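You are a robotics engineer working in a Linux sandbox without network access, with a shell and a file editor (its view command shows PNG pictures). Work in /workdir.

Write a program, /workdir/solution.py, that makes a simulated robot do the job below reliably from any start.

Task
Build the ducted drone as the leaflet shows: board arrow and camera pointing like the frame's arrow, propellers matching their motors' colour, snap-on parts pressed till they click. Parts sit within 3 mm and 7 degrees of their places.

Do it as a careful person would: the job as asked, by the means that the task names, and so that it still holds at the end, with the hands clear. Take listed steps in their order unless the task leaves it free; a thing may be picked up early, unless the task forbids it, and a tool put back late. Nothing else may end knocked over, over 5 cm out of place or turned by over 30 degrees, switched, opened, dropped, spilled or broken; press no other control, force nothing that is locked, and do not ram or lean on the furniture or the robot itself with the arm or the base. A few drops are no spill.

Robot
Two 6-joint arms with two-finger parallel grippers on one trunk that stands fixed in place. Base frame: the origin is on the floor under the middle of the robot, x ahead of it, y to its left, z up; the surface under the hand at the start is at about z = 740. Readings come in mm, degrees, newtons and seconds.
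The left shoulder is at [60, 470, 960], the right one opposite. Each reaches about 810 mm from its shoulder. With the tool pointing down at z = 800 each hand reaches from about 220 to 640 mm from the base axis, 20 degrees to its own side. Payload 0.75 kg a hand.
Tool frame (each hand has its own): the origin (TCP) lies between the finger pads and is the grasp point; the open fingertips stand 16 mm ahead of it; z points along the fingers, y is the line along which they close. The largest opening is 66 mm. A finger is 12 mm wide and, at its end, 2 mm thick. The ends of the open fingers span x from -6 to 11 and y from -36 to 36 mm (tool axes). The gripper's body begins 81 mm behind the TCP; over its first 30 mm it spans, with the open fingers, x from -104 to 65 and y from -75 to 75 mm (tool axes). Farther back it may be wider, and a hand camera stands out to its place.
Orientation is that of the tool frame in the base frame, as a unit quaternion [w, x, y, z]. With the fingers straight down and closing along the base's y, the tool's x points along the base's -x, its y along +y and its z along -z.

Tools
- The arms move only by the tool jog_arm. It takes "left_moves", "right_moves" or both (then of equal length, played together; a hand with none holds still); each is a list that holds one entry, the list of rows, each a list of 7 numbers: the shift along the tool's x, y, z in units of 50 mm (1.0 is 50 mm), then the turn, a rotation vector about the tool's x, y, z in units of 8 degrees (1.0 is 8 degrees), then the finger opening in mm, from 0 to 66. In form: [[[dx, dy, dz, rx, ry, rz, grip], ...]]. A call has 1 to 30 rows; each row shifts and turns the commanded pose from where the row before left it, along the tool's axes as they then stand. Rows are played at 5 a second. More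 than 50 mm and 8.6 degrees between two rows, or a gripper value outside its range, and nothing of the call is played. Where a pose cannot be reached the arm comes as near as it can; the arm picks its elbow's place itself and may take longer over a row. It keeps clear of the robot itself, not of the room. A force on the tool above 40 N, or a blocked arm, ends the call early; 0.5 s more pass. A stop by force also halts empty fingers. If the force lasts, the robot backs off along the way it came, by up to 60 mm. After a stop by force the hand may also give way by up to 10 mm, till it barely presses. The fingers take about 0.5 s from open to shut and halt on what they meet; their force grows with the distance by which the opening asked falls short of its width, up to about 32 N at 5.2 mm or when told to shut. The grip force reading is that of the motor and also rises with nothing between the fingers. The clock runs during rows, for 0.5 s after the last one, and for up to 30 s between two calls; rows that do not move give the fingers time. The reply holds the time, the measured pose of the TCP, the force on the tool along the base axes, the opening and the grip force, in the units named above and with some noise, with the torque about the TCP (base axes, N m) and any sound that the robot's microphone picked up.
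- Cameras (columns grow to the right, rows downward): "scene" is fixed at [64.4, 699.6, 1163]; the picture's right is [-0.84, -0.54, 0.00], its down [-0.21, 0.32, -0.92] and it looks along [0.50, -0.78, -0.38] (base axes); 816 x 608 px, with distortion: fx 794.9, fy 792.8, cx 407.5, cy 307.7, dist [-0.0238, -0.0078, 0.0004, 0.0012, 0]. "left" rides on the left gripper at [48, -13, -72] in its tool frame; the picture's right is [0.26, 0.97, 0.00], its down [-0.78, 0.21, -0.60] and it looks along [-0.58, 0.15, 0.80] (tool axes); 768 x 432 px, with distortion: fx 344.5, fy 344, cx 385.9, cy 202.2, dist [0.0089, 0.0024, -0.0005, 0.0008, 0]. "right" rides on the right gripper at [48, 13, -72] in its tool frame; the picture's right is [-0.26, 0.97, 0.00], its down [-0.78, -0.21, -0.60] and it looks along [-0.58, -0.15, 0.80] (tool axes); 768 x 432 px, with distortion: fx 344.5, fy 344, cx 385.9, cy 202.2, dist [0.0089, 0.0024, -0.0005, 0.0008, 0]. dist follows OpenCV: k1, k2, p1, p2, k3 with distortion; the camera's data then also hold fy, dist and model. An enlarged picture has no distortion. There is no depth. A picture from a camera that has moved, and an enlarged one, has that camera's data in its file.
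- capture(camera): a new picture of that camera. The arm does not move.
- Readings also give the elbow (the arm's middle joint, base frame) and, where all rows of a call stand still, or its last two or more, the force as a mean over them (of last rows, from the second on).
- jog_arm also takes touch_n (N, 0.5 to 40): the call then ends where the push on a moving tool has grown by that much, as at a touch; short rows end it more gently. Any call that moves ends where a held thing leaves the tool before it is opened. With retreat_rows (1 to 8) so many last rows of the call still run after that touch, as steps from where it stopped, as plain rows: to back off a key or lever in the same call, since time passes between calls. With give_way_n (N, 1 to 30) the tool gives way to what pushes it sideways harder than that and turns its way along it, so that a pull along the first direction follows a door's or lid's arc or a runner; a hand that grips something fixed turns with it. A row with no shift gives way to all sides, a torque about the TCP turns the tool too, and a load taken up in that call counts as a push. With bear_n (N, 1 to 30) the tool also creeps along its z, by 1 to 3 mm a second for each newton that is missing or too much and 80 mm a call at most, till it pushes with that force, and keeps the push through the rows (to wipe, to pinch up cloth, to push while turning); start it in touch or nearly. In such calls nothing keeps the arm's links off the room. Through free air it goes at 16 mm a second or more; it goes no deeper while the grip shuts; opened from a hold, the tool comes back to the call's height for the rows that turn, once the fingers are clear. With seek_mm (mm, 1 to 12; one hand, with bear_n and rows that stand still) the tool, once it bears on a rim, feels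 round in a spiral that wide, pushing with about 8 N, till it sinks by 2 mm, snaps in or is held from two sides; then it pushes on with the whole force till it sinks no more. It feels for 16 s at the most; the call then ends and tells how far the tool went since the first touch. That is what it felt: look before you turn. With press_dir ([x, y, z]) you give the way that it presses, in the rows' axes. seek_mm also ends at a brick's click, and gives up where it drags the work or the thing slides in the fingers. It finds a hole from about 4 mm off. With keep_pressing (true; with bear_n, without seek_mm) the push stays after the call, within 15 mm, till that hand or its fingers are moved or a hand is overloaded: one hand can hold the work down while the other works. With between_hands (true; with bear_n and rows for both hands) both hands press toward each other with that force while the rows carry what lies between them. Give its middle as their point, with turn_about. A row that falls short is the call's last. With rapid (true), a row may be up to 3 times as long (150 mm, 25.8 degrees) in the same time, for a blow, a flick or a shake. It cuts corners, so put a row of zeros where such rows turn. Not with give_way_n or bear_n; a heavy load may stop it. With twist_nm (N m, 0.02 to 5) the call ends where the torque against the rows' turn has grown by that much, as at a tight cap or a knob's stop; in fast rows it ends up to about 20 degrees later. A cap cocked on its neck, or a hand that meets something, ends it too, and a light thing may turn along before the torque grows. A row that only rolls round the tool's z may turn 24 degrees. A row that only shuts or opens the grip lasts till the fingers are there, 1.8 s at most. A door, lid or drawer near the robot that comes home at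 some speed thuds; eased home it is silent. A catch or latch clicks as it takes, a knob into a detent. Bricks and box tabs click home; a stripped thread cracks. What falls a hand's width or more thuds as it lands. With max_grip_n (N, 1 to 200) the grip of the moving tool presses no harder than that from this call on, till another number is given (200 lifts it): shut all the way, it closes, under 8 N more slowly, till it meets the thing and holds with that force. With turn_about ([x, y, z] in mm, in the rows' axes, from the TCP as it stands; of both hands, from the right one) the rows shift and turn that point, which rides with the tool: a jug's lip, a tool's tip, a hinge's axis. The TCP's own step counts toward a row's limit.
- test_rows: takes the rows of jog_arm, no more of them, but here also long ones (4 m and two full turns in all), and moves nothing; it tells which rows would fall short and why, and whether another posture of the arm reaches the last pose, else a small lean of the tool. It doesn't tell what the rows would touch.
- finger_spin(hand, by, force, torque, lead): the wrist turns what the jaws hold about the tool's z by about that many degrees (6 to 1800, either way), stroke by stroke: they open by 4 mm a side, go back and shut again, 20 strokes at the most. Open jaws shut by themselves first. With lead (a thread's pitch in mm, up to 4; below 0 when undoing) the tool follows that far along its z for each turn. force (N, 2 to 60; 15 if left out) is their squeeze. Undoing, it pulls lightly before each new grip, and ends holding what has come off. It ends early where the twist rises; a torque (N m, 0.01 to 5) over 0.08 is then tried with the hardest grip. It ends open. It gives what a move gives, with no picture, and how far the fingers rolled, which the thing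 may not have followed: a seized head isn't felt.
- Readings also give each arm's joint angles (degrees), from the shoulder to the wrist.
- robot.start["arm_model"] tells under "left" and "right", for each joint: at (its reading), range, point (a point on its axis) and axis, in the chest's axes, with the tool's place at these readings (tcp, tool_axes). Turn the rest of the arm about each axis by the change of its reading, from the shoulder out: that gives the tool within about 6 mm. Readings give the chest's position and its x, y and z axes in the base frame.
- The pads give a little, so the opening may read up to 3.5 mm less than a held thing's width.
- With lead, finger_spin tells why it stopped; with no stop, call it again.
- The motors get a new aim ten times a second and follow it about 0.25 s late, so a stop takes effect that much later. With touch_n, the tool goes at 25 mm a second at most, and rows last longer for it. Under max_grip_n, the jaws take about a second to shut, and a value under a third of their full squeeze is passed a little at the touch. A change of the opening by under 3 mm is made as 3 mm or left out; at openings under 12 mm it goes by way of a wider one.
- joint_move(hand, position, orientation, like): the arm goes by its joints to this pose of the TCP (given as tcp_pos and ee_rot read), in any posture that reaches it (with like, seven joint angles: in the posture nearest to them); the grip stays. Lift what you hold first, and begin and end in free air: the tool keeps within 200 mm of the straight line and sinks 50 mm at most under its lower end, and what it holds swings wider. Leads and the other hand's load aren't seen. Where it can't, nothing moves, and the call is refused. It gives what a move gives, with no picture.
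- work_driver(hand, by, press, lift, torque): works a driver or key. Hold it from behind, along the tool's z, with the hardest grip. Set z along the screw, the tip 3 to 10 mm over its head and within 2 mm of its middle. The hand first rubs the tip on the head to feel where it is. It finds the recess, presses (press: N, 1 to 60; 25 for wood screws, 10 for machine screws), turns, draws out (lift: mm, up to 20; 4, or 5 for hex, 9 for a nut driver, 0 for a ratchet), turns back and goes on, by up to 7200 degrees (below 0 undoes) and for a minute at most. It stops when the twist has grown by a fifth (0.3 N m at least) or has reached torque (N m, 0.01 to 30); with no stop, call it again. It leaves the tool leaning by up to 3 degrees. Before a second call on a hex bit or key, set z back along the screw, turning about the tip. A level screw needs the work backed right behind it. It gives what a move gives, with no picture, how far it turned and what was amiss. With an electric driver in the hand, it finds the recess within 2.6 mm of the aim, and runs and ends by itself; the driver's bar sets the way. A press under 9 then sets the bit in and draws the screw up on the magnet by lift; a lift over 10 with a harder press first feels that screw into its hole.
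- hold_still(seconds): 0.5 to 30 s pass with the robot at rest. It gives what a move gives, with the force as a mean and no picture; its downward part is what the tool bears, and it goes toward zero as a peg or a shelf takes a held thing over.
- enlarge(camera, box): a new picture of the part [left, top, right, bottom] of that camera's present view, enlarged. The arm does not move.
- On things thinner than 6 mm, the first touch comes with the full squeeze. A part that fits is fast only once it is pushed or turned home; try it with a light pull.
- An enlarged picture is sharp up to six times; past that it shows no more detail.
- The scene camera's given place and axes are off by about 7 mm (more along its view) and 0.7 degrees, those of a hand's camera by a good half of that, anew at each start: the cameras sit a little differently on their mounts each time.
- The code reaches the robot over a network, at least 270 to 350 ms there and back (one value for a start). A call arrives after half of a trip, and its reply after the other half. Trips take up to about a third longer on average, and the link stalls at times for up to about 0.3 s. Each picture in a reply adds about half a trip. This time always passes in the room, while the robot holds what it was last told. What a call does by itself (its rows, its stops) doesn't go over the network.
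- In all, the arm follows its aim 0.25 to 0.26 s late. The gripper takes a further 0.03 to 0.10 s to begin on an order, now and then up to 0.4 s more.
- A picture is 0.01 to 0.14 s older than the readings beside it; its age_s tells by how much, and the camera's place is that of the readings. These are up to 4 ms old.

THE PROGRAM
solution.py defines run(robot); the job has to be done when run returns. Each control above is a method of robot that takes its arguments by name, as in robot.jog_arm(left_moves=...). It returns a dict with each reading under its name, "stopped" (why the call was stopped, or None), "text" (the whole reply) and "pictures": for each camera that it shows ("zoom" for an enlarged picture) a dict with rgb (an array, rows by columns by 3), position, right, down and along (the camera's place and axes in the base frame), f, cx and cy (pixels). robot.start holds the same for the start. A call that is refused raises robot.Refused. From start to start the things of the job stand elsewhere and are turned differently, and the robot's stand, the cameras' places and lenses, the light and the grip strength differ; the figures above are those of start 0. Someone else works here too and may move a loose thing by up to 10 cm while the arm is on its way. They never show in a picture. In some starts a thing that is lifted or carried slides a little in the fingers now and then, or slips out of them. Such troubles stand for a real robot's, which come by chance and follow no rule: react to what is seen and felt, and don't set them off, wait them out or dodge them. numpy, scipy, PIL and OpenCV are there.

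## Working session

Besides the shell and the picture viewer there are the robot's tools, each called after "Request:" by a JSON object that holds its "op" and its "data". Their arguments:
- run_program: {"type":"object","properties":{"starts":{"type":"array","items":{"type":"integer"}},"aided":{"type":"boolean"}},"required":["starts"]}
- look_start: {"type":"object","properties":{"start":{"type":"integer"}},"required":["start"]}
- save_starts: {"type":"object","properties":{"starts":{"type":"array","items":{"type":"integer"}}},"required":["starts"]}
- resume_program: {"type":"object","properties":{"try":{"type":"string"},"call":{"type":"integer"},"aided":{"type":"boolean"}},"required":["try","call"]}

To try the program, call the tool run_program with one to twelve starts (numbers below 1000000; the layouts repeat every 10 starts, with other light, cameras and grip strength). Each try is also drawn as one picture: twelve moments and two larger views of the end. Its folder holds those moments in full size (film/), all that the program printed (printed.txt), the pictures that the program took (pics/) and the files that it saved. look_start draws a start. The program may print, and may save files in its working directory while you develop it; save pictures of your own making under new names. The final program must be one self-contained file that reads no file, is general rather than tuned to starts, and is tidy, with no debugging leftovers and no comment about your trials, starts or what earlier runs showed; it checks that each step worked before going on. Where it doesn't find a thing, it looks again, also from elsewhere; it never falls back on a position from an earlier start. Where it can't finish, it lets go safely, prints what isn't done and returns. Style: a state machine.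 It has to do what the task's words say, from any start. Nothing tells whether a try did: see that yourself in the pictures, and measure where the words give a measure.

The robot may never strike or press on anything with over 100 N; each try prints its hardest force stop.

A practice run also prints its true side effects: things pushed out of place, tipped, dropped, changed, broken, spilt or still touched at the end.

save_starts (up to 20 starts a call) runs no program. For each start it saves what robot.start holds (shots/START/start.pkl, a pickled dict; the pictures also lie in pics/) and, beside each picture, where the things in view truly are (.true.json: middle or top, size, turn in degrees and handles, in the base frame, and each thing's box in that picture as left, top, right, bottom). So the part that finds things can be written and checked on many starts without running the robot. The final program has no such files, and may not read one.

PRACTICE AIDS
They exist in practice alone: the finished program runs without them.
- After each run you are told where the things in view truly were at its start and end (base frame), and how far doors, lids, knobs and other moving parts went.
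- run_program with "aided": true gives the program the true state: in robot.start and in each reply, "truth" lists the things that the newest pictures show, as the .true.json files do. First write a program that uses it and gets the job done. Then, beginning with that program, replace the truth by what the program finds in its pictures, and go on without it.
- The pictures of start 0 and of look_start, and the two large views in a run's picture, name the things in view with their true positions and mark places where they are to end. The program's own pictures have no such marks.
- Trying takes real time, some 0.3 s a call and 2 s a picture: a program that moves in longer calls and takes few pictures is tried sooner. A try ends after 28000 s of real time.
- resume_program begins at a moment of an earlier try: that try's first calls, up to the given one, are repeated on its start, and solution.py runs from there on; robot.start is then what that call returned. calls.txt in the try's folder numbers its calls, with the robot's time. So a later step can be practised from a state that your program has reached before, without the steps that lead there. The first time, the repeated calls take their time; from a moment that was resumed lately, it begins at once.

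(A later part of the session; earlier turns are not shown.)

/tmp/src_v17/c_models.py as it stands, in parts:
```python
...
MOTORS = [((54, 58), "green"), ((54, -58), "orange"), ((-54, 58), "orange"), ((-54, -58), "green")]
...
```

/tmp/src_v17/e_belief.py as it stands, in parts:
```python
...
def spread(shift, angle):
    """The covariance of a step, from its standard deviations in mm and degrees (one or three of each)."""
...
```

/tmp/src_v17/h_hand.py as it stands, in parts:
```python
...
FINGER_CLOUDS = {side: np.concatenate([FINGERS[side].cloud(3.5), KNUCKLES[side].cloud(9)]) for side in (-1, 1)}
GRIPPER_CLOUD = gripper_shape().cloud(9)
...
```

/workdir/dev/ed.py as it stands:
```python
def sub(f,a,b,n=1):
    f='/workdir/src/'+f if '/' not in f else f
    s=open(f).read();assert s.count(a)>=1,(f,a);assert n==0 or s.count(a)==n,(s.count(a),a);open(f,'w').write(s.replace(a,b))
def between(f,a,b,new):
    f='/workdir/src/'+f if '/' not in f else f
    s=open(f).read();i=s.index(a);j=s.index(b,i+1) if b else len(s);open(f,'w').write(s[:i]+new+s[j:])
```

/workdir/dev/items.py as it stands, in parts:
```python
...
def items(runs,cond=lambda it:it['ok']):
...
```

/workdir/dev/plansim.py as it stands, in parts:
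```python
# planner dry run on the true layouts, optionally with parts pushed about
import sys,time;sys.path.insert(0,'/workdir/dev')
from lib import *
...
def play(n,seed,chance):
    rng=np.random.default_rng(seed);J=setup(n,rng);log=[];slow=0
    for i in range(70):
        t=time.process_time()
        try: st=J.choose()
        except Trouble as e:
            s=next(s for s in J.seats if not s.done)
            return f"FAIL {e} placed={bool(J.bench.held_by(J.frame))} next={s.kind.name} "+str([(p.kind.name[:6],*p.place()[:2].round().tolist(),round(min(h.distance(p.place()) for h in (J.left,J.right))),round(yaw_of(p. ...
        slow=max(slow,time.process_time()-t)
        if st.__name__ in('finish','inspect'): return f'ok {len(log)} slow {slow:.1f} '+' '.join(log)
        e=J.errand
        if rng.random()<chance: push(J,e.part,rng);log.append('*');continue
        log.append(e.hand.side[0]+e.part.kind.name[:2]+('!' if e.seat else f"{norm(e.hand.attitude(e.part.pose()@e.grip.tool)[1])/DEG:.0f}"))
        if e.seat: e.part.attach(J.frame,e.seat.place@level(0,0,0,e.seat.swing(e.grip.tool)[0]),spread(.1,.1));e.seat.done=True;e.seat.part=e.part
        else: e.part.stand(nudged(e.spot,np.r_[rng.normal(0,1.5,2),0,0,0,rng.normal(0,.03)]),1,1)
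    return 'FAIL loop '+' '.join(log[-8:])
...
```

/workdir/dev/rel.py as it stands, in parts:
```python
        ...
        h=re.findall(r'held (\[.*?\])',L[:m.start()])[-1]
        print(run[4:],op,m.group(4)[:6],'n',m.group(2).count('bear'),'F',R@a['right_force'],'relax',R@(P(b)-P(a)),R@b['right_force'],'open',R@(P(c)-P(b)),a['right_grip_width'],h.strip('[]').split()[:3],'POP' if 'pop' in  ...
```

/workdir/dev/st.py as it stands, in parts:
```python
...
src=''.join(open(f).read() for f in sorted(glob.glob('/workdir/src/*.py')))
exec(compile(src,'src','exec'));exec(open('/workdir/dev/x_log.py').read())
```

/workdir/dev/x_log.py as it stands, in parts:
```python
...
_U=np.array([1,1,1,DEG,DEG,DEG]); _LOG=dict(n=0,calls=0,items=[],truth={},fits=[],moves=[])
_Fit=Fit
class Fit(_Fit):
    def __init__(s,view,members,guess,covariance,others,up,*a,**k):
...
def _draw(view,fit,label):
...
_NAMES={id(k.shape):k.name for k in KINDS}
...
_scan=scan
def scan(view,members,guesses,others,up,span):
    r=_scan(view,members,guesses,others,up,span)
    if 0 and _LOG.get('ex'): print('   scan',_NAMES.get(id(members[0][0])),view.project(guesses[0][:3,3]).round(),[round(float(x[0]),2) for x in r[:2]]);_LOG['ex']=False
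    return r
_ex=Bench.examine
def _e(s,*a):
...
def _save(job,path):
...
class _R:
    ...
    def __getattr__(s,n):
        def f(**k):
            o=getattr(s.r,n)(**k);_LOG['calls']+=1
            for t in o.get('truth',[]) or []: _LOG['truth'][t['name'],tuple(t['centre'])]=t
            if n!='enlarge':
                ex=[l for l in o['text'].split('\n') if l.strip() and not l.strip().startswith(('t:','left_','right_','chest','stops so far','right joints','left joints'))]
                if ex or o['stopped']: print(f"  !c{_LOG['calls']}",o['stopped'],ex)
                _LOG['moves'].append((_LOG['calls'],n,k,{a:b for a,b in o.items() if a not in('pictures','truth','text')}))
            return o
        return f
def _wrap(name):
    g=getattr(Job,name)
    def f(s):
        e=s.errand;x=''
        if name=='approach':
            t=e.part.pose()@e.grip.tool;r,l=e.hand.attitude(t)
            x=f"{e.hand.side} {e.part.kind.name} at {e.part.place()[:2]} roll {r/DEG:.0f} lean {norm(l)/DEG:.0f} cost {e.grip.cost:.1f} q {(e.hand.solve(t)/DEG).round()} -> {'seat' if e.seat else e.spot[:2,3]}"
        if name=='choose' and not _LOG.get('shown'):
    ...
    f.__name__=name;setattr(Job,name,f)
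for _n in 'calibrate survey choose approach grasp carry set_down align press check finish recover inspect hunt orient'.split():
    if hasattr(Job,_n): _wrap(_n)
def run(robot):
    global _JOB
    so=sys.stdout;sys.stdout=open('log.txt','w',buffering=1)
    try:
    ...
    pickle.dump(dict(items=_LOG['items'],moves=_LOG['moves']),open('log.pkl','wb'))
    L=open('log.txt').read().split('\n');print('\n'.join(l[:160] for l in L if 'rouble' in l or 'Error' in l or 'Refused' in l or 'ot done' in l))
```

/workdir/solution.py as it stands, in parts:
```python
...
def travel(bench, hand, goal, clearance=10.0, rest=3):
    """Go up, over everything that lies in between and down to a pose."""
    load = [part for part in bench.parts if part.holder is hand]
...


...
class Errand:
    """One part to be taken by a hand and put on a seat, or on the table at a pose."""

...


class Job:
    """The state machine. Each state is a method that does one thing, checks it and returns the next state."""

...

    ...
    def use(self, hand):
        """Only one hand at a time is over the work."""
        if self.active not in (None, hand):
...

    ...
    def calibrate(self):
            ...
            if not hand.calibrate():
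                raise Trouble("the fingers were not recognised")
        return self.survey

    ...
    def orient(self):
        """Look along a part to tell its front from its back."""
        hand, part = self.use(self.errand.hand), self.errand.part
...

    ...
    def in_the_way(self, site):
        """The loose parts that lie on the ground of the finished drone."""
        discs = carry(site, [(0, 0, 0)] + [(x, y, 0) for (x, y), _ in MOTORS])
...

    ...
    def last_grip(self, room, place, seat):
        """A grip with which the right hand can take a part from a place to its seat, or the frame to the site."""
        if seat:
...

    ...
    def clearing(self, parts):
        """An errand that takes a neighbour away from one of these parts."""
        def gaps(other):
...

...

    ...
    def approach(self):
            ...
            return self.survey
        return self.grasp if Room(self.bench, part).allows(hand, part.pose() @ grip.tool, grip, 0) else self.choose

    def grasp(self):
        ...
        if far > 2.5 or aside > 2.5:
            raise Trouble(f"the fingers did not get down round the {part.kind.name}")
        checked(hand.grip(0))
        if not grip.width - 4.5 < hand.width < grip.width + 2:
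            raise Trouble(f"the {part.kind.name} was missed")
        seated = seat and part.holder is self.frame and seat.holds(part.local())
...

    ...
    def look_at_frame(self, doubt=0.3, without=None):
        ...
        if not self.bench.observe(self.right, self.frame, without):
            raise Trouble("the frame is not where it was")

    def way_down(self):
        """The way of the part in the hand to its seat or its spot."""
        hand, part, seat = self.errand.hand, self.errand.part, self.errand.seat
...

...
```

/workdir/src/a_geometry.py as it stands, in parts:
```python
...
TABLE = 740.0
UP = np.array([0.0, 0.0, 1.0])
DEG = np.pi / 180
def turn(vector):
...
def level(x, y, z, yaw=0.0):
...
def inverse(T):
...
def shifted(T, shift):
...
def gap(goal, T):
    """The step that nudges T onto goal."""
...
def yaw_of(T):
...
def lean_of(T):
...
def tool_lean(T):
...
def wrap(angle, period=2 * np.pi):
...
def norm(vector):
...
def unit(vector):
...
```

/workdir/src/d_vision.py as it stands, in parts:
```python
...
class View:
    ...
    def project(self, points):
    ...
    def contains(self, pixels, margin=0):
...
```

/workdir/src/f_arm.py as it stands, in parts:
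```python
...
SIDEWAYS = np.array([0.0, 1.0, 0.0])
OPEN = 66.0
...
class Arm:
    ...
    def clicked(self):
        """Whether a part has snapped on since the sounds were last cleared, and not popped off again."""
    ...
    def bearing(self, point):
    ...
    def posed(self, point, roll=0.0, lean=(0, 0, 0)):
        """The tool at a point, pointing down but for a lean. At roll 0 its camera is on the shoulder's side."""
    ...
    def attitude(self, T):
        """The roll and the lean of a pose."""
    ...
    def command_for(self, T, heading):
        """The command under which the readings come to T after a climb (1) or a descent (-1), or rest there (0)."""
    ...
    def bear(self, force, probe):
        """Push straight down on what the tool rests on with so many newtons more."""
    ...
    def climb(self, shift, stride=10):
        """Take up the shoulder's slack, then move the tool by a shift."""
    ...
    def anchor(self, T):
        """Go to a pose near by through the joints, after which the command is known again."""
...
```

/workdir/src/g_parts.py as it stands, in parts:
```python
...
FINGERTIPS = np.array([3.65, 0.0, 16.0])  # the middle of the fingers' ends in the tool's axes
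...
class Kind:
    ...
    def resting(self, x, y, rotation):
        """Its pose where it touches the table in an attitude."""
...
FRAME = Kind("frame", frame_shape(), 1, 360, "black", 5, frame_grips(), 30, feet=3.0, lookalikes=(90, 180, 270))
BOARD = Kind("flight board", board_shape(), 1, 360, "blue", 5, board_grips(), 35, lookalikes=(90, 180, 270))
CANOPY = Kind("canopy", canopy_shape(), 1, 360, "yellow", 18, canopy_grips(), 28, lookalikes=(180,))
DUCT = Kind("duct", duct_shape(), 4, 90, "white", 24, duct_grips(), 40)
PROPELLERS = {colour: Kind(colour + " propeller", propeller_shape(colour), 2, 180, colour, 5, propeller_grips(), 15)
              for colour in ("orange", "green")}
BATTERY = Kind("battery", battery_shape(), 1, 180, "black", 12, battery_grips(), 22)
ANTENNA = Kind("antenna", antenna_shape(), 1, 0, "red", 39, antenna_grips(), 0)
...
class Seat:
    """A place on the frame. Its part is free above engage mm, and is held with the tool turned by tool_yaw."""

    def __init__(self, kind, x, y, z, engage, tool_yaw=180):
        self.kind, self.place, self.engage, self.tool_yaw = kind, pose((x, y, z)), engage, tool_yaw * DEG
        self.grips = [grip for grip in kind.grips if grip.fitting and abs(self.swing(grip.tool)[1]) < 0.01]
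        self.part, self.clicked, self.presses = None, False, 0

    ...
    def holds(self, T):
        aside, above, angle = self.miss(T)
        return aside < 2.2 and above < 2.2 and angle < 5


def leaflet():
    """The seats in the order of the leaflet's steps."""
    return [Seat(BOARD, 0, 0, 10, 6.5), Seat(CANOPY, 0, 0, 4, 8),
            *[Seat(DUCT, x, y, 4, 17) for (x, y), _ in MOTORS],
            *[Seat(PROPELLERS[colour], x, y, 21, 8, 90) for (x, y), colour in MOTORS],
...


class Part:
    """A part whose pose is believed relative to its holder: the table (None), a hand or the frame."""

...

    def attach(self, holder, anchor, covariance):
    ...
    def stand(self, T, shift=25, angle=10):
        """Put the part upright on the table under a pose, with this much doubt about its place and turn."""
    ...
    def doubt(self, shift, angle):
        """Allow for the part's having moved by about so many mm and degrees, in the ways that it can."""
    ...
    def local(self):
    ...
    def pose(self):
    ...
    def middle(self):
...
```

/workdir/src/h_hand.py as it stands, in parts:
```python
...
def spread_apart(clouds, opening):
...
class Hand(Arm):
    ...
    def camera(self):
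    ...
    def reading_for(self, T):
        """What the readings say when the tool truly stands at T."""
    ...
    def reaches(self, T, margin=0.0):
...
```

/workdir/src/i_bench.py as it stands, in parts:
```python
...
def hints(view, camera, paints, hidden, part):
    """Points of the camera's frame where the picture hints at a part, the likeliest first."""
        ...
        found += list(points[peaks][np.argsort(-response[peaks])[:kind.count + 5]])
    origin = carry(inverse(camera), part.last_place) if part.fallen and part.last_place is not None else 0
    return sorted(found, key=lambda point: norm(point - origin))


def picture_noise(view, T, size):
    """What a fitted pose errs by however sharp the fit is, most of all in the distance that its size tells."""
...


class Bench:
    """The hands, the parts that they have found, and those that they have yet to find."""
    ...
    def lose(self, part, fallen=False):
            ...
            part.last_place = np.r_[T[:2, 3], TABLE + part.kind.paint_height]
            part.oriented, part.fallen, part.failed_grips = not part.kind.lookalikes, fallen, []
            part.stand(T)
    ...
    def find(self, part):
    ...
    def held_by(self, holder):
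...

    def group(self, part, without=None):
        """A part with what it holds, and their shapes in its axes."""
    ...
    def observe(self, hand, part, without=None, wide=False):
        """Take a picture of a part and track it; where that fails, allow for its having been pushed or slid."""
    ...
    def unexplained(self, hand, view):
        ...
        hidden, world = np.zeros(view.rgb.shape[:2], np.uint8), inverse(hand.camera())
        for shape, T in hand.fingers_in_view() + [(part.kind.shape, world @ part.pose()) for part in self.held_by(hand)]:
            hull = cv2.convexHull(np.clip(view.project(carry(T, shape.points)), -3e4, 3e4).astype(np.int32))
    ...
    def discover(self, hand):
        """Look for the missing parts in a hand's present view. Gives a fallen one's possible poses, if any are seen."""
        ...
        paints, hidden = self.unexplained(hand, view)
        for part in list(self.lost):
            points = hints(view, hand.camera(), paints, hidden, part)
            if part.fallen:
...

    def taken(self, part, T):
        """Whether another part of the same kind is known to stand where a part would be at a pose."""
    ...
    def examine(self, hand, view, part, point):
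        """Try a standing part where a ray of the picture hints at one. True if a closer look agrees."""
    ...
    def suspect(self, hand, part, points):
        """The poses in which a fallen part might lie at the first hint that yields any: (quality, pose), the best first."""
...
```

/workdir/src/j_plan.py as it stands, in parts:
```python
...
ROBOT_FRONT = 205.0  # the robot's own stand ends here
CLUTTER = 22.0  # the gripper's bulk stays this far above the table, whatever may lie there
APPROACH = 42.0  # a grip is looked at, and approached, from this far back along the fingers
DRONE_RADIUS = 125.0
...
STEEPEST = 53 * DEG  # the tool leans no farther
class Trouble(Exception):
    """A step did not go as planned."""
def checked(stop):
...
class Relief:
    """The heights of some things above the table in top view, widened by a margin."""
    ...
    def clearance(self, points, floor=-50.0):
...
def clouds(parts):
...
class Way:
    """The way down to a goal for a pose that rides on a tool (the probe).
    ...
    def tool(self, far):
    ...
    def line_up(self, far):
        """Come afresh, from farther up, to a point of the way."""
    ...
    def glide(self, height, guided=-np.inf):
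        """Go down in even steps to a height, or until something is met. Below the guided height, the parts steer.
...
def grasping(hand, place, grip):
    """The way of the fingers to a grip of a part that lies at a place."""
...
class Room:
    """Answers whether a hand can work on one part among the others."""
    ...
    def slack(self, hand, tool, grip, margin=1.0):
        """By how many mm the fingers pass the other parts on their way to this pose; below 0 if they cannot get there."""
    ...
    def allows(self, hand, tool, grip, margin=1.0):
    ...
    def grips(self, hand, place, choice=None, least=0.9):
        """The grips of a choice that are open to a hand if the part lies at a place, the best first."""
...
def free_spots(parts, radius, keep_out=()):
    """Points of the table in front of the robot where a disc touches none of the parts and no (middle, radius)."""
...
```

View /tmp/a.png

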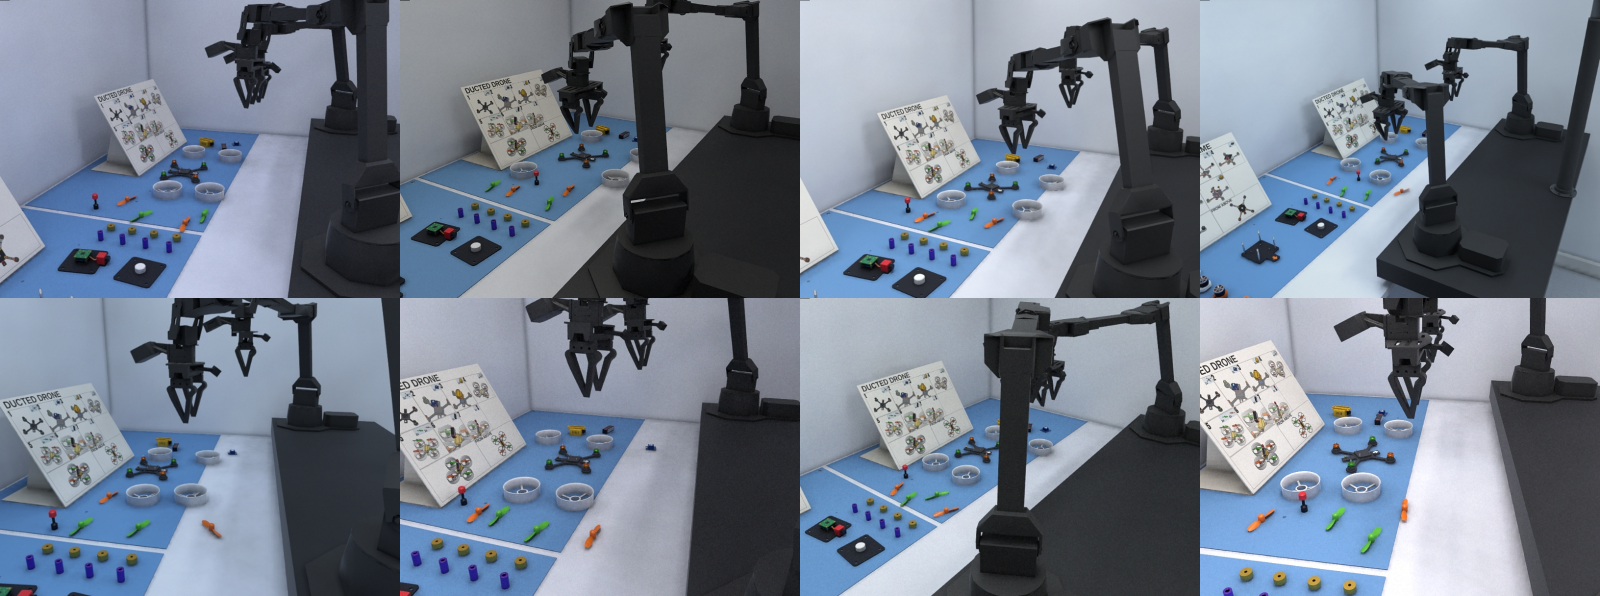

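```bash
cd /workdir; cat > /tmp/e3.py <<'EOF'
import sys;sys.path.insert(0,'/workdir/dev')
from ed import *
between('i_bench.py','''    origin = carry(inverse(camera), part.last_place)''','def picture_noise','''    if not part.fallen or part.last_place is None:
        return found
    origin = carry(inverse(camera), part.last_place)
    if kind.radius > 40 and origin[2] > 60 and view.contains(view.project(origin), 60):
        found = [origin] + [point for point in found if norm(point - origin) > 20]
    return sorted(found, key=lambda point: norm(point - origin))


''')
between('i_bench.py','''        for part in list(self.lost):
            points''','''    def taken(''','''        missing = {part.kind: part for part in sorted(self.lost, key=lambda part: part.fallen)}
        points = {kind: hints(view, hand.camera(), paints, hidden, part) for kind, part in missing.items()}
        standing = [(kind, point) for kind in missing if not missing[kind].fallen for point in points[kind]]
        for kind, point in sorted(standing, key=lambda hint: norm(hint[1])):
            part = next((part for part in self.lost if part.kind is kind), None)
            if part and self.examine(hand, view, part, point):
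                self.find(part)
        for kind, part in missing.items():
            suspects = self.suspect(hand, part, points[kind]) if part.fallen else None
            if suspects:
                return part, suspects
        return None

''')
EOF
python3 /tmp/e3.py
cat > src/k_job.py <<'EOF'
# ---------------------------------------------------------------- moving with care

def hand_cloud(bench, hand):
    """The gripper and what it carries, in the tool's axes."""
    load = [carry(inverse(hand.pose()), cloud[::4]) for cloud in clouds(bench.load(hand))]
    return np.concatenate([GRIPPER_CLOUD, spread_apart(FINGER_CLOUDS, hand.opening),
                           spread_apart(KNUCKLE_CLOUDS, hand.opening), *load])


def ground(bench, hand):
    """The relief of what a hand does not carry."""
    return Relief(clouds(part for part in bench.parts if part not in bench.load(hand)), 12)


def travel(bench, hand, goal, clearance=10.0, rest=3):
    """Go up, over everything that lies in between and down to a pose."""
    load, relief, body = bench.load(hand), ground(bench, hand), hand_cloud(bench, hand)
    start, end = hand.pose(), goal
    route = [start] + hand.route(start, end, 15)
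    needed = np.array([T[2, 3] + clearance - relief.clearance(carry(T, body), 0) for T in route])
    height = max(needed.max(), min(start[2, 3], end[2, 3]))
    corners = [shifted(T, UP * max(0, height - T[2, 3])) for T in (start, end)]
    commands = [hand.command_for(hand.reading_for(T), 1) for T in corners]
    if corners[0][2, 3] > start[2, 3] + 2:
        checked(hand.climb(UP * (corners[0][2, 3] - start[2, 3]), 10 if load else 20))
    if not hand.command_known:
        hand.anchor(commands[0])
    poses = hand.route(hand.command, commands[1], 22 if load else 35)
    poses += poses[-1:] + hand.route(commands[1], hand.command_for(hand.reading_for(end), -1), 15)
    checked(hand.play(poses, rest))


def viewpoint(bench, hand, point, distance, rolls, flat=0.0):
    """A free pose from which a hand sees a point between its fingertips, or None. flat turns the view toward level."""
    eye, relief, body = hand.mount[:3, 3], ground(bench, hand), hand_cloud(bench, hand)
    outward = turn(UP * hand.bearing(point)) @ -SIDEWAYS
    for extra, lean, roll in itertools.product((0, 40), (0, 12, 24, -12, 36, -24, -36), rolls):
        sight = eye + (distance + extra) * unit(FINGERTIPS - eye)
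        T = hand.posed(point, roll, outward * lean * DEG) @ pose(rotation=turn(-SIDEWAYS * flat)) @ pose(-sight)
        cloud = carry(T, body)
        if (tool_lean(T) < 40 * DEG and hand.reaches(T, 2) and cloud[:, 0].min() > ROBOT_FRONT + 10
                and relief.clearance(cloud, CLUTTER) > 15):
            return T
    return None


# ---------------------------------------------------------------- choosing what to do next

HANDOVER = np.array([320.0, 0.0])  # both hands reach this point with upright fingers
SITE = np.array([410.0, -175.0])  # the right hand reaches all of a drone that stands about here


class Errand:
    """One part to be taken by a hand and put on a seat, or on the table at a pose."""

    def __init__(self, hand, part, grip, seat=None, spot=None):
        self.hand, self.part, self.grip, self.seat, self.spot = hand, part, grip, seat, spot
        self.tries = 0


class Planner:
    """Knows the leaflet and the building site, and gives the next errand."""

    def __init__(self, bench):
        self.bench, self.left, self.right = bench, bench.left, bench.right
        self.frame = next(part for part in bench.lost if part.kind is FRAME)
        self.seats, self.site = leaflet(), None

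    def open_seats(self):
        return [seat for seat in self.seats if seat.part is None]

    def loose(self):
        fitted = [seat.part for seat in self.seats]
        return [part for part in self.bench.parts if part not in fitted and part is not self.frame]

    def on_frame(self, part):
        return inverse(self.frame.pose()) @ part.pose()

    def in_the_way(self, site):
        """The loose parts that lie on the ground of the finished drone."""
        discs = carry(site, [(0, 0, 0)] + [(x, y, 0) for (x, y), _ in MOTORS])
        return [part for part in self.loose()
                if norm((discs - part.middle())[:, :2]).min() < DUCT.radius + part.kind.size + 12]

    def choose_site(self):
        def cost(site):
            return 60 * len(self.in_the_way(site)) + norm(site[:2, 3] - SITE)

        spots = SITE + np.mgrid[-40:81:10, -80:41:10].reshape(2, -1).T
        spots = spots[(self.right.distance(spots) < 478) & (norm(spots - HANDOVER) > 190)]
        return min((FRAME.standing(*spot, self.right.bearing(spot) + np.pi) for spot in spots), key=cost)

    def frame_placed(self):
        """Whether the frame stands where the right hand can do all that is left."""
        T = self.frame.pose()
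        tools = [T @ seat.place @ level(0, 0, 0, seat.swing(seat.grips[0].tool)[0]) @ seat.grips[0].tool
                 for seat in self.open_seats()]
        return (self.frame.standing and norm(T[:2, 3] - HANDOVER) > 170 and norm(T[:2, 3] - SITE) < 130
                and abs(wrap(yaw_of(T) - self.right.bearing(T[:3, 3]) - np.pi)) < 35 * DEG
                and all(self.right.reaches(shifted(tool, z * UP), 0.6) for tool in tools for z in (0, 60))
                and all(carry(tool, GRIPPER_CLOUD)[:, 0].min() > ROBOT_FRONT + 10 for tool in tools))

    def next_errand(self):
        placed = self.frame_placed()
        if placed:
            self.site = self.frame.pose()
        elif self.site is None or self.bench.held_by(self.frame) or norm(self.site[:2, 3] - self.frame.place()[:2]) < 5:
            self.site = self.choose_site()
        blocking, errand = self.in_the_way(self.site), None
        step = [seat for seat in self.open_seats() if seat.step == self.open_seats()[0].step]
        if placed and len(blocking) < 2:
            errand = self.fitting(blocking or self.loose(), step)
        if not placed and not blocking:
            errand = self.delivery(self.frame)
        parts = blocking or ([part for part in self.loose() if part.kind is step[0].kind] if placed else [self.frame])
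        return errand or self.relay(parts) or self.clearing(parts)

    def fitting(self, parts, seats):
        """An errand that brings one of some parts to the first seat of a step, or to one that it lies on already."""
        for part in sorted(parts, key=lambda part: norm(part.place()[:2] - HANDOVER)):
            own = [seat for seat in seats if seat.kind is part.kind]
            near = [seat for seat in own if seat.miss(self.on_frame(part))[0] < 8]
            errand = self.delivery(part, (near or own)[0]) if own else None
            if errand:
                return errand
        return None

    def last_grip(self, room, place, seat):
        """A grip with which the right hand can take a part from a place to its seat, or the frame to the site."""
        if seat:
            return next(room.grips(self.right, place, seat.grips), None)
        return next((grip for grip in itertools.islice(room.grips(self.right, place), 12)
                     if room.allows(self.right, self.site @ grip.tool, grip)), None)

    def delivery(self, part, seat=None):
        grip = self.last_grip(Room(self.bench, part), part.pose(), seat)
        return grip and Errand(self.right, part, grip, seat, None if seat else self.site)

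    def relay(self, parts, keep_out=()):
        """An errand that brings one of these parts to a free spot, if possible one from which it can be delivered."""
        options = sorted(itertools.product((self.left, self.right), parts),
                         key=lambda option: option[0].distance(option[1].place()))
        for hand, part in options:
            room = Room(self.bench, part)
            for grip in itertools.islice(room.grips(hand, part.pose()), 4):
                spot = self.spot_for(hand, room, grip, grip.held, keep_out)
                if spot is not None:
                    return Errand(hand, part, grip, spot=spot)
        return None

    def clearing(self, parts):
        """An errand that takes a neighbour away from one of these parts."""
        def gaps(other):
            return [norm((other.place() - part.place())[:2]) - other.kind.radius - part.kind.radius
                    for part in parts if part is not other] or [np.inf]

        keep_out = [(part.place(), part.kind.radius + 35) for part in parts]
        for other in sorted(self.loose(), key=lambda other: min(gaps(other))):
            errand = self.relay([other], keep_out) if min(gaps(other)) < 45 else None
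            if errand:
                return errand
        return None

    def spot_for(self, hand, room, grip, held, keep_out=()):
        """Where to put a part that sits so in a hand: standing if the hand can lean enough, else as upright as it can."""
        part, kind = room.part, room.part.kind
        seat = next((seat for seat in self.seats if seat.kind is kind), None)
        if seat:
            keep_out = [*keep_out, (self.site[:3, 3], DRONE_RADIUS - 10)] + [(HANDOVER, 45)] * (hand is self.right)
        others = [other for other in self.bench.parts if other is not part and other.holder is not part]
        spots = free_spots(others, kind.size + 18, keep_out)
        if part.standing:
            spots = spots[(self.right.distance(spots) < 555) & (self.right.distance(spots) > 300)]
            aim, leans = HANDOVER if hand is self.left else part.place()[:2], [STEEPEST]
        else:
            spots = spots[(hand.distance(spots) < 520) & (hand.distance(spots) > 330)]
            aim, leans = part.place()[:2], np.array([52, 45, 38, 30, 15]) * DEG
        spots = spots[np.argsort(norm(spots - aim))]
        spots = spots[:40] if part.standing else spots[:240:6]
        fingers = inverse(held)[:3, 2]
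        for lean, spot in itertools.product(leans, spots):
            tilt = turn(unit(np.cross(fingers, -UP)) * max(tool_lean(inverse(held)) - lean, 0))
            now = yaw_of(part.pose() @ pose(rotation=tilt.T)) + hand.bearing(spot) - hand.bearing(part.place())
            sideways = hand.bearing(spot) + np.pi / 2 - np.arctan2(fingers[1], fingers[0])
            yaws = now + np.array([0, 30, -30, 60, -60, 90, -90]) * DEG
            if not part.standing and norm(fingers[:2]) > 0.3:
                yaws = sideways + np.array([0, 180, 30, 150, -30, -150]) * DEG
            for yaw in yaws:
                place = kind.resting(*spot, turn(UP * yaw) @ tilt)
                if (room.allows(hand, place @ inverse(held), grip, 1.5)
                        and (not part.standing or self.last_grip(room, place, seat))):
                    return place
        return None


# ---------------------------------------------------------------- the job

class Job:
    """The state machine. Each state is a method that does one thing, checks it and returns the next state."""

    PATIENCE = 60  # setbacks and retries, after which the job is given up

    def __init__(self, robot):
        self.bench, self.refused = Bench(robot), robot.Refused
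        self.plan, self.left, self.right = Planner(self.bench), self.bench.left, self.bench.right
        self.frame, self.errand, self.active = self.plan.frame, None, None
        self.lookouts, self.suspicion, self.calibrated = [], None, False
        self.setbacks, self.fruitless, self.inspections = 0, 0, 0

    def run(self, state=None):
        state = state or self.calibrate
        while state:
            try:
                state = state()
            except (Trouble, self.refused, np.linalg.LinAlgError) as trouble:
                print("Setback:", trouble)
                self.setbacks += 1
                state = self.recover if self.setbacks < self.PATIENCE + 5 else None
        missing = [seat.kind.name for seat in self.plan.open_seats()]
        print("Not done: " + ", ".join(missing) if missing else "The drone is built.")

    def park(self, hand):
        travel(self.bench, hand, hand.posed(np.array([330, hand.shoulder[1] * 0.85, TABLE + 170])), rest=0)

    def use(self, hand):
        """Only one hand at a time is over the work."""
        if self.active not in (None, hand):
            self.park(self.active)
        self.active = hand
        return hand

    def look_from(self, hand, point, distance, rolls, flat=0.0):
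        """Bring a hand to where it sees a point. False if there is no such place."""
        if not self.bench.held_by(hand):
            hand.opening = OPEN
        T = viewpoint(self.bench, hand, point, distance, rolls, flat)
        if T is not None:
            travel(self.bench, self.use(hand), T)
        return T is not None

    # -- finding the parts

    def calibrate(self):
        for hand in (self.left, self.right):
            for height, roll in ((200, 0), (230, 25), (170, -25)):
                hand.anchor(hand.posed(np.array([330, hand.shoulder[1] * 0.85, TABLE + height]), roll * DEG))
                hand.grip(OPEN)
                if hand.calibrate():
                    break
            else:
                raise Trouble("the fingers were not recognised")
        self.calibrated = True
        return self.search

    def search(self):
        """List the places to look at: first where the missing parts were last, then all the bench, twice."""
        near = [(part.last_place, 230, roll) for roll in (0, 70, -70) for part in self.bench.lost
                if part.last_place is not None]
        grid = [(470, y) for y in (-400, -260, -120, 60, 200)] + [(630, y) for y in (200, 60, -260, -400)]
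        grid += [(350, y) for y in (-400, -260, -120, 60, 200)]
        self.lookouts = near + [(np.array([x, y, TABLE]), 270, roll) for roll in (0, 45) for x, y in grid]
        return self.survey

    def survey(self):
        if not self.bench.lost:
            self.fruitless = 0
            return self.choose
        if not self.lookouts:
            self.fruitless += 1
            print("Not found:", ", ".join(part.kind.name for part in self.bench.lost))
            return self.search if self.fruitless < 2 else self.give_up
        point, distance, roll = self.lookouts.pop(0)
        if len(self.lookouts) < 14:
            for part in self.bench.lost:
                part.fallen = True
        rolls = (roll + 30 * self.fruitless + np.array([0, 25, -25])) * DEG
        hand = self.left if point[1] > 10 else self.right
        if self.look_from(hand, point, distance, rolls):
            self.suspicion = self.bench.discover(hand)
        return self.confirm if self.suspicion else self.survey

    def confirm(self):
        """Look from a second side at what may be a fallen part."""
        hand, (part, suspects), self.suspicion = self.active, self.suspicion, None
        roll = hand.attitude(hand.pose())[0]
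        rolls = roll - np.sign(roll + 1e-9) * np.array([80, 55, -55, 30]) * DEG
        self.look_from(hand, carry(suspects[0][1], part.kind.middle), 200, rolls)
        self.bench.confirm(hand, part, suspects)
        return self.survey

    def miss(self, part, fallen=False):
        """A part is not where it should be."""
        self.bench.lose(part, fallen or not part.standing)
        self.setbacks += 1
        return self.search

    def orient(self):
        """Look along a part to tell its front from its back."""
        hand, part = self.errand.hand, self.errand.part
        for swing, flat in ((0, 20), (30, 20), (-30, 20), (0, 0), (90, 10), (180, 10)):
            roll = wrap(hand.bearing(part.place()) - yaw_of(part.pose()), np.pi) + swing * DEG
            if not self.look_from(hand, part.middle(), 160 + 0.5 * part.kind.radius, [wrap(roll)], flat * DEG):
                continue
            if not self.bench.observe(hand, part, wide=True):
                return self.miss(part)
            self.bench.orient(hand, part)
            if part.oriented:
                return self.choose
        return self.miss(part, fallen=True)

    def choose(self):
        if self.bench.held_by(self.left) + self.bench.held_by(self.right):
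            return self.put_away
        for seat, part in itertools.product(self.plan.open_seats(), self.plan.loose()):
            if seat.clicked and part.kind is seat.kind and seat.holds(self.plan.on_frame(part)):
                seat.take(part, self.frame)
        if not self.plan.open_seats():
            return self.inspect
        if self.setbacks >= self.PATIENCE:
            return self.give_up
        self.errand = self.plan.next_errand()
        if self.errand is None:
            print("No grip was found.")
            return self.give_up
        part = self.errand.part
        return self.orient if not part.oriented and (part.standing or self.errand.seat) else self.approach

    # -- taking a part

    def way_to_grip(self):
        return grasping(self.errand.hand, self.errand.part.pose(), self.errand.grip)

    def approach(self):
        hand, part, grip = self.use(self.errand.hand), self.errand.part, self.errand.grip
        hand.opening = OPEN if part.standing else min(grip.opening + 20, OPEN)
        travel(self.bench, hand, self.way_to_grip().tool(APPROACH))
        self.way_to_grip().line_up(APPROACH)
        if not self.bench.observe(hand, part, wide=True):
            part.failed_grips.append(grip)
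            return self.miss(part)
        if Room(self.bench, part).allows(hand, part.pose() @ grip.tool, grip, 0):
            return self.grasp
        self.setbacks += 1
        return self.choose

    def grasp(self):
        hand, part, grip, seat = self.errand.hand, self.errand.part, self.errand.grip, self.errand.seat
        hand.opening = grip.opening
        part.failed_grips.append(grip)
        self.way_to_grip().line_up(34)
        self.way_to_grip().glide(26)
        if not self.bench.observe(hand, part):
            raise Trouble(f"the {part.kind.name} was lost from sight")
        for _ in range(3):
            if self.way_to_grip().glide(12)[1] < 2.5:
                break
            self.way_to_grip().line_up(28)
        far, aside = self.way_to_grip().glide(0)
        if far > 2.5 or aside > 2.5:
            raise Trouble(f"the fingers did not get down round the {part.kind.name}")
        checked(hand.grip(0))
        if not grip.width - 4.5 < hand.width < grip.width + 2:
            raise Trouble(f"the {part.kind.name} was missed")
        part.failed_grips.pop()
        seated = seat and seat.holds(self.plan.on_frame(part))
        part.attach(hand, grip.held, spread((1.2, 0.3, 1.2), (2, 3, 3)))
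        hand.sounds.clear()
        return self.press if seated else self.carry

    # -- carrying it

    def feels_load(self):
        return self.errand.hand.width > self.errand.grip.width - 4.5

    def look_at_load(self):
        hand, part = self.errand.hand, self.errand.part
        part.doubt(0.4, 1)
        if not self.feels_load() or not self.bench.observe(hand, part):
            raise Trouble(f"the {part.kind.name} is not seen in the hand")

    def look_at_frame(self, doubt=0.3, without=None):
        self.frame.doubt(doubt, 0.7 * doubt)
        if not self.bench.observe(self.right, self.frame, without):
            self.bench.lose(self.frame)
            raise Trouble("the frame is not where it was")

    def way_down(self):
        """The way of the part in the hand to its seat or its spot."""
        hand, part, seat = self.errand.hand, self.errand.part, self.errand.seat
        if not seat:
            return Way(hand, self.errand.spot, part.local(), entry=1)
        swing, _ = seat.swing(inverse(part.local()))
        return Way(hand, self.frame.pose() @ seat.place @ level(0, 0, 0, swing), part.local(), entry=seat.engage)

    def fits_down(self):
        """Whether the hand can follow the part down, as that now sits in it."""
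        return Room(self.bench, self.errand.part).allows(self.errand.hand, self.way_down().tool(3), self.errand.grip, 0)

    def carry(self):
        way = self.way_down()
        self.errand.tries += 1
        if self.errand.tries > 8 or not self.fits_down():
            return self.put_away
        travel(self.bench, way.hand, way.tool(way.entry + 30))
        way.line_up(way.entry + 30)
        self.look_at_load()
        if not self.fits_down():
            return self.put_away
        return self.align if self.errand.seat else self.set_down

    def put_away(self):
        """Take the part in the hand to any free spot, to be gripped afresh."""
        hand, part, grip = self.use(self.errand.hand), self.errand.part, self.errand.grip
        spot = self.plan.spot_for(hand, Room(self.bench, part), grip, part.local())
        self.setbacks += 1
        if spot is None:
            spot = part.kind.resting(*self.plan.site[:2, 3] + (0, -200), part.pose()[:3, :3])
        self.errand = Errand(hand, part, grip, spot=spot)
        travel(self.bench, hand, self.way_down().tool(30))
        return self.set_down

    # -- putting it down

    def let_go(self, holder):
        hand, part = self.errand.hand, self.errand.part
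        place = part.pose()
        hand.grip(self.errand.grip.opening)
        if holder is not None:
            part.attach(holder, inverse(holder.pose()) @ place, spread(1.5, 2))
        elif lean_of(place) < 8 * DEG:
            part.stand(place)
        else:
            part.attach(None, place, spread(10, 10))
        checked(hand.climb(-APPROACH * hand.pose()[:3, 2]))
        hand.grip(OPEN)

    def set_down(self):
        hand, part = self.errand.hand, self.errand.part
        self.way_down().line_up(14)
        self.way_down().glide(-1)
        self.let_go(None)
        if not part.standing or not self.bench.observe(hand, part, wide=True):
            self.bench.lose(part, fallen=True)
        return self.search

    def align(self):
        seat = self.errand.seat
        self.look_at_frame()
        self.way_down().line_up(seat.engage + 24)
        self.way_down().glide(seat.engage + 13)
        self.look_at_load()
        self.look_at_frame()
        if self.way_down().glide(seat.engage + 2)[1] > 0.9 + 0.1 * self.errand.tries:
            return self.carry
        far, _ = self.way_down().glide(-3, guided=seat.engage - 2)
        return self.press if far < seat.engage - 2 or self.right.clicked() else self.carry

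    def press(self):
        hand, seat, part = self.right, self.errand.seat, self.errand.part
        for _ in range(0 if seat.kind is BOARD else 7):
            if hand.clicked() or norm(hand.reply["right_force"]) > 34 or hand.bear(4, part.local()):
                break
        seat.presses += 1
        hand.play(hand.route(hand.command, hand.command_for(hand.read, 0), 8), 2)
        if not hand.clicked():
            self.look_at_load()
            if self.way_down().standing()[0] > 2.5:
                return self.carry
        self.let_go(self.frame)
        return self.check

    def check(self):
        seat, part = self.errand.seat, self.errand.part
        seat.clicked = self.right.clicked() if self.right.sounds else seat.clicked
        self.look_at_frame(1.5, without=part)
        if not self.bench.observe(self.right, part):
            return self.miss(part)
        print("   seated", part.kind.name, seat.clicked, gap(part.local(), seat.place) / [1, 1, 1, DEG, DEG, DEG])
        if seat.holds(part.local()) and (seat.clicked or seat.kind is BOARD or seat.presses > 2):
            seat.take(part, self.frame)
        else:
            part.attach(None, part.pose(), spread(2, 2))
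            part.oriented = not part.kind.lookalikes
            self.setbacks += 1
        return self.choose

    # -- setbacks and the end

    def recover(self):
        """Keep what is still in the hand; else free the fingers and draw back."""
        if not self.calibrated or self.active is None:
            return self.search if self.calibrated else self.calibrate
        hand = self.active
        for part in self.bench.held_by(hand):
            if self.feels_load() and "left the tool" not in (hand.reply["stopped"] or ""):
                seen = self.bench.observe(hand, part)
                if seen or hand.width > 4:
                    checked(hand.climb(25 * UP))
                    return self.search if self.bench.lost else self.carry if seen else self.put_away
            self.bench.lose(part, fallen=True)
        if hand.opening < hand.width + 5:
            hand.grip(hand.width + 10)
        checked(hand.climb(-APPROACH * hand.pose()[:3, 2]))
        return self.search

    def inspect(self):
        """See, from one side or another, that every part still sits on its seat. The board is hidden."""
        unseen = [seat for seat in self.plan.seats if seat.kind is not BOARD]
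        self.inspections += 1
        for roll in (0, 80, -80, 140):
            if not unseen or not self.look_from(self.right, self.frame.place() + 25 * UP, 230, [roll * DEG]):
                continue
            self.look_at_frame(2)
            for seat in list(unseen):
                seat.part.doubt(1.5, 3)
                if self.bench.observe(self.right, seat.part) and seat.holds(seat.part.local()):
                    unseen.remove(seat)
                seat.take(seat.part, self.frame)
        for seat in unseen if self.inspections < 3 else ():
            self.bench.lose(seat.part, fallen=True)
            seat.part = None
        return self.search if self.bench.lost else self.finish

    def give_up(self):
        return self.put_away if self.active and self.bench.held_by(self.active) else self.finish

    def finish(self):
        if self.active:
            self.park(self.active)
        return None


def run(robot):
    Job(robot).run()
EOF
cat > /tmp/e4.py <<'EOF'
import sys;sys.path.insert(0,'/workdir/dev')
from ed import *
sub('g_parts.py','''    def __init__(self, kind, x, y, z, engage, tool_yaw=180):
        self.kind, self.place, self.engage, self.tool_yaw = kind, pose((x, y, z)), engage, tool_yaw * DEG
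''','''    def __init__(self, step, kind, x, y, z, engage, tool_yaw=180):
        self.step, self.kind, self.place, self.engage, self.tool_yaw = step, kind, pose((x, y, z)), engage, tool_yaw * DEG
''')
between('g_parts.py','''    return [Seat(BOARD''','class Part:','''    return [Seat(2, BOARD, 0, 0, 10, 6.5), Seat(3, CANOPY, 0, 0, 4, 8),
            *[Seat(4, DUCT, x, y, 4, 17) for (x, y), _ in MOTORS],
            *[Seat(5, PROPELLERS[colour], x, y, 21, 8, 90) for (x, y), colour in MOTORS],
            Seat(6, BATTERY, 0, 0, 28, 5), Seat(7, ANTENNA, -49, 0, 4, 9.5)]


''')
sub('g_parts.py','''        return aside < 2.2 and above < 2.2 and angle < 5
''','''        return aside < 2.2 and above < 2.2 and angle < 5

    def take(self, part, frame):
        yaw = yaw_of(inverse(frame.pose()) @ part.pose())
        self.part = part
        part.attach(frame, self.place @ level(0, 0, 0, yaw), spread(0.1, 0.3))
''')
sub('i_bench.py','''    def group(self''','''    def load(self, hand):
        return [member for part in self.held_by(hand) for member in self.group(part)[0]]

    def group(self''')
sub('i_bench.py','for part in self.held_by(hand)]:','for part in self.load(hand)]:')
EOF
python3 /tmp/e4.py; python3 - <<'EOF'
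import re
s=open('/workdir/dev/plansim.py').read()
s=s.replace("""        try: st=J.choose()
        except Trouble as e:
            s=next(s for s in J.seats if not s.done)
            return f"FAIL {e} placed""","""        st=J.choose()
        if st.__name__=='give_up':
            s=J.plan.open_seats()[0]
            return f"FAIL placed""")
s=s.replace("e.seat.done=True;","")
open('/workdir/dev/plansim.py','w').write(s)
EOF
time python3 dev/plansim.py 0 0 10
```

```text
0 ok 22 slow 0.3 rdu0 rfr8 rfl! rca15 rca! rdu! rdu! ldu0 rdu! ldu0 rdu! lgr0 rgr! lor0 ror! lor0 ror! lgr15 rgr! rba! lan33 ran!
1 ok 21 slow 0.3 rdu0 rfr0 rfl! rca! rdu! rdu! ldu0 rdu! ldu0 rdu! lgr0 rgr! lor0 ror! lor0 ror! lgr28 rgr! rba! lan33 ran!
2 ok 20 slow 0.3 rdu0 rfr8 rfl! rca! rdu! rdu! rdu! ldu22 rdu! lgr0 rgr! lor0 ror! lor8 ror! lgr28 rgr! rba! lan8 ran!
3 ok 21 slow 0.3 rdu0 rfr28 rfl! rca! rdu! rdu! ldu0 rdu! ldu15 rdu! lgr0 rgr! lor0 ror! lor15 ror! lgr0 rgr! rba! lan33 ran!
4 ok 22 slow 0.3 rdu0 rfr8 rfl! rca! rdu! ldu0 rdu! rdu0 rdu! ldu28 rdu! lgr0 rgr! lor0 ror! lor0 ror! lgr22 rgr! rba! lan0 ran!
5 ok 21 slow 0.3 rdu0 rfr8 rfl! rca! rdu! rdu! ldu0 rdu! ldu0 rdu! lgr0 rgr! lor0 ror! lor0 ror! lgr28 rgr! rba! lan15 ran!
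6 ok 22 slow 0.3 rdu0 rfr0 rfl! rca! rdu! ldu0 rdu! ldu0 rdu! rdu8 rdu! lgr0 rgr! lor0 ror! lor15 ror! lgr0 rgr! rba! lan28 ran!
7 ok 23 slow 0.3 rdu0 rfr7 rfl! rca8 rca! rdu! ldu0 rdu! rdu0 rdu! ldu22 rdu! lgr0 rgr! lor0 ror! lor8 ror! lgr0 rgr! rba! lan22 ran!
8 ok 23 slow 0.4 rfr8 rfr0 rdu0 rfl! rca15 rca! rdu! rdu! ldu0 rdu! ldu22 rdu! lgr0 rgr! lor0 ror! lor0 ror! lgr28 rgr! rba! lan15 ran!
9 ok 22 slow 0.3 rdu0 rfr15 rfl! rca22 rca! rdu! rdu! ldu0 rdu! ldu8 rdu! lgr0 rgr! lor0 ror! lor0 ror! lgr8 rgr! rba! lan22 ran!
real	0m20.732s
user	0m21.986s
sys	0m0.132s
```

```bash
cd /workdir; cat > /tmp/e5.py <<'EOF'
import sys;sys.path.insert(0,'/workdir/dev')
from ed import *
f='k_job.py'
sub(f,'PATIENCE = 60  # setbacks and retries, after which the job is given up','PATIENCE = 130  # errands and setbacks, after which the job is given up')
sub(f,'self.setbacks, self.fruitless, self.inspections = 0, 0, 0','self.effort, self.fruitless, self.inspections = 0, 0, 0')
sub(f,'''                self.setbacks += 1
                state = self.recover if self.setbacks < self.PATIENCE + 5 else None''','''                self.effort += 1
                state = self.recover if self.effort < self.PATIENCE + 10 else None''')
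sub(f,'''        if self.setbacks >= self.PATIENCE:''','''        self.effort += 1
        if self.effort >= self.PATIENCE:''')
sub(f,'''        if Room(self.bench, part).allows(hand, part.pose() @ grip.tool, grip, 0):
            return self.grasp
        self.setbacks += 1
        return self.choose
''','''        return self.grasp if Room(self.bench, part).allows(hand, part.pose() @ grip.tool, grip, 0) else self.choose
''')
sub(f,'''            self.setbacks += 1
''','')
sub(f,'''        self.setbacks += 1
''','',0)
sub(f,'part.failed_grips.pop()','part.failed_grips.clear()')
between(f,'''        near = [(part.last_place''','''    def survey(''','''        places = [part.last_place for part in self.bench.lost if part.last_place is not None]
        grid = [(470, y) for y in (-400, -260, -120, 60, 200)] + [(630, y) for y in (200, 60, -260, -400)]
        grid += [(350, y) for y in (-400, -260, -120, 60, 200)]
        self.lookouts = [(place, 230, roll) for roll in (0, 70, -70) for place in places]
        self.lookouts += [(np.array([x, y, TABLE]), 270, roll) for roll in (0, 45) for x, y in grid]
        return self.survey

''')
sub(f,'''        if len(self.lookouts) < 14:
            for part in self.bench.lost:
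                part.fallen = True
''','''        for part in self.bench.lost:
            part.fallen |= roll != 0
''')
sub('i_bench.py','part.oriented, part.fallen, part.failed_grips = not part.kind.lookalikes, fallen, []','part.oriented, part.fallen = not part.kind.lookalikes, fallen')
f='/workdir/dev/x_log.py'
sub(f,'''def scan(view,members,guesses,others,up,span):
    r=_scan(view,members,guesses,others,up,span)
    if 0 and _LOG.get('ex'): print('   scan',_NAMES.get(id(members[0][0])),view.project(guesses[0][:3,3]).round(),[round(float(x[0]),2) for x in r[:2]]);_LOG['ex']=False
    return r
''','''def _near(part,T):
    c=carry(T,part.kind.middle);key=part.kind.name.split()[-1]
    ts=[t for t in _LOG['truth'].values() if key in t['name'] and (key=='duct' or 'duct' not in t['name'].split())]
    t=min(ts,key=lambda t:norm(c-t['centre']),default=None)
    return f"at {c.round()} lean {lean_of(T)/DEG:.0f}"+(f" | truth {t['centre']} tilt {t['tilt']}" if t else '')
_try=Bench.try_pose
def _tp(s,hand,view,part,*a):
    _LOG['fits']=[];r=_try(s,hand,view,part,*a);_LOG.setdefault('trials',[]).append((r[0],r[1],_LOG['fits'][-1],view));return r
Bench.try_pose=_tp
def _report(name):
    g=getattr(Bench,name)
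    def f(s,hand,part,x):
        _LOG['trials']=[];t0=time.process_time();_save(_JOB,f"state_{_LOG['calls']}_{name}.pkl");pickle.dump(x,open(f"arg_{_LOG['calls']}_{name}.pkl",'wb'));r=g(s,hand,part,x)
        for view in dict.fromkeys(t[3] for t in _LOG['trials']):
            ts=sorted([t for t in _LOG['trials'] if t[3] is view],key=lambda t:-t[0]);_LOG['n']+=1;q,T,fit,_=ts[0]
            lab=f"{_LOG['n']} c{view.call} {name} {part.kind.name} "+' '.join(f'{t[0]:.2f}/{lean_of(t[1])/DEG:.0f}' for t in ts[:5])
            print(f"  HUNT [{lab}]",_near(part,T),f'cpu {time.process_time()-t0:.0f}');cv2.imwrite(f"v{_LOG['n']:03d}.jpg",_draw(view,fit,lab),[cv2.IMWRITE_JPEG_QUALITY,88])
        if name=='confirm': print('  HUNT ->',_near(part,part.pose()) if part in s.parts else 'rejected')
        return r
    setattr(Bench,name,f)
_report('suspect');_report('confirm')
''')
sub(f,'''        def f(**k):
            o=getattr(s.r,n)(**k);_LOG['calls']+=1
            for t in o.get('truth',[]) or []: _LOG['truth'][t['name'],tuple(t['centre'])]=t
''','''        def f(**k):
            key=next((a for a in k if a.endswith('_moves')),None);left=_LOG.get('drop')
            if key and left is not None and _LOG['state'] in('carry','align','put_away') and k[key][0][0][6]==0:
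                rows=k[key][0];_LOG['drop']-=sum(norm(r[:3])*50 for r in rows)
                if _LOG['drop']<0:
                    i=int(np.searchsorted(np.cumsum([norm(r[:3])*50 for r in rows]),left));w=min(_JOB.active.width+9,66);_LOG['drop']=None
                    rows=rows[:i]+[r[:6]+[w] for r in (rows[i:i+2]+[[0]*7]*3)[:4]]
                    s.r.jog_arm(**{key:[rows[-30:]]});o=dict(s.r.jog_arm(**{key:[[[0]*7]*3]}));_LOG['calls']+=2;o['stopped']='INJECTED: the held thing left the tool'
                    print(f"  !c{_LOG['calls']} drop",_JOB.errand.part.kind.name,_JOB.errand.part.place().round());return o
            o=getattr(s.r,n)(**k);_LOG['calls']+=1
            if o.get('truth'): _LOG['truth']={(t['name'],tuple(t['centre'])):t for t in o['truth']}
''')
sub(f,'''        e=s.errand;x=''
''','''        e=s.errand;x='';_LOG['state']=name
        if name=='grasp':
            _LOG['drop']=None
            if _RNG.random()<DROPS.get(e.part.kind.name.split()[-1],0) and _LOG.setdefault('drops',[]).count(e.part.kind.name.split()[-1])<(3 if e.part.kind.count>1 else 2):
                goal=(s.frame.pose()@e.seat.place if e.seat else e.spot)[:3,3];d=norm((goal-e.part.place())[:2])
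                _LOG['drop']=_RNG.uniform(25,d+150+110*bool(e.seat));_LOG['drops'].append(e.part.kind.name.split()[-1])
''')
sub(f,"""-> {'seat' if e.seat else e.spot[:2,3]}\"""","""-> {'seat' if e.seat else (e.spot[:2,3],round(lean_of(e.spot)/DEG))}\"+(f" TUMBLED {lean_of(e.part.pose())/DEG:.0f} w {e.grip.width} slack {Room(s.bench,e.part).slack(e.hand,t,e.grip):.1f}" if not e.part.standing else '')""")
sub(f,"'calibrate survey choose approach grasp carry set_down align press check finish recover inspect hunt orient'","'calibrate survey choose approach grasp carry set_down align press check finish recover inspect confirm orient put_away give_up'")
sub(f,"if 'rouble' in l or","if 'Setback' in l and 'INJ' not in l or 'is built' in l or 'No grip' in l or 'Not found' in l or")
sub(f,"    global _JOB\n","    global _JOB,_RNG\n    _RNG=np.random.default_rng(int(abs(robot.start['right_tcp_pos'][0]*10+robot.start['pictures']['scene']['position'][0]*100)))\n")
sub(f,"_Fit=Fit\n","DROPS=globals().get('DROPS',{})\n_Fit=Fit\n")
EOF
python3 /tmp/e5.py; cat dev/build.py; cat > dev/x_drop.py <<'EOF'
DROPS=dict(frame=.2,board=.5,canopy=.5,duct=.3,propeller=.3,battery=.7,antenna=.6)
EOF
python3 dev/build.py dev/x_log.py dev/x_drop.py; tail -3 solution.py; python3 -m pyflakes solution.py | head
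```

```text
# build.py [dev-script ...]: writes solution.py from src (and appends dev scripts)
import sys,glob,os
up=os.environ.get('UPTO','z')
s='\n\n'.join(open(f).read().strip('\n')+'\n' for f in sorted(glob.glob('/workdir/src/*.py')) if os.path.basename(f)[0]<=up)
for f in sys.argv[1:]: s+='\n\n'+open(f).read()
compile(s,'solution.py','exec')
open('/workdir/solution.py','w').write(s);print(len(s.splitlines()),'lines')
2251 lines
DROPS=dict(frame=.2,board=.5,canopy=.5,duct=.3,propeller=.3,battery=.7,antenna=.6)
python3.13: No module named pyflakes
```

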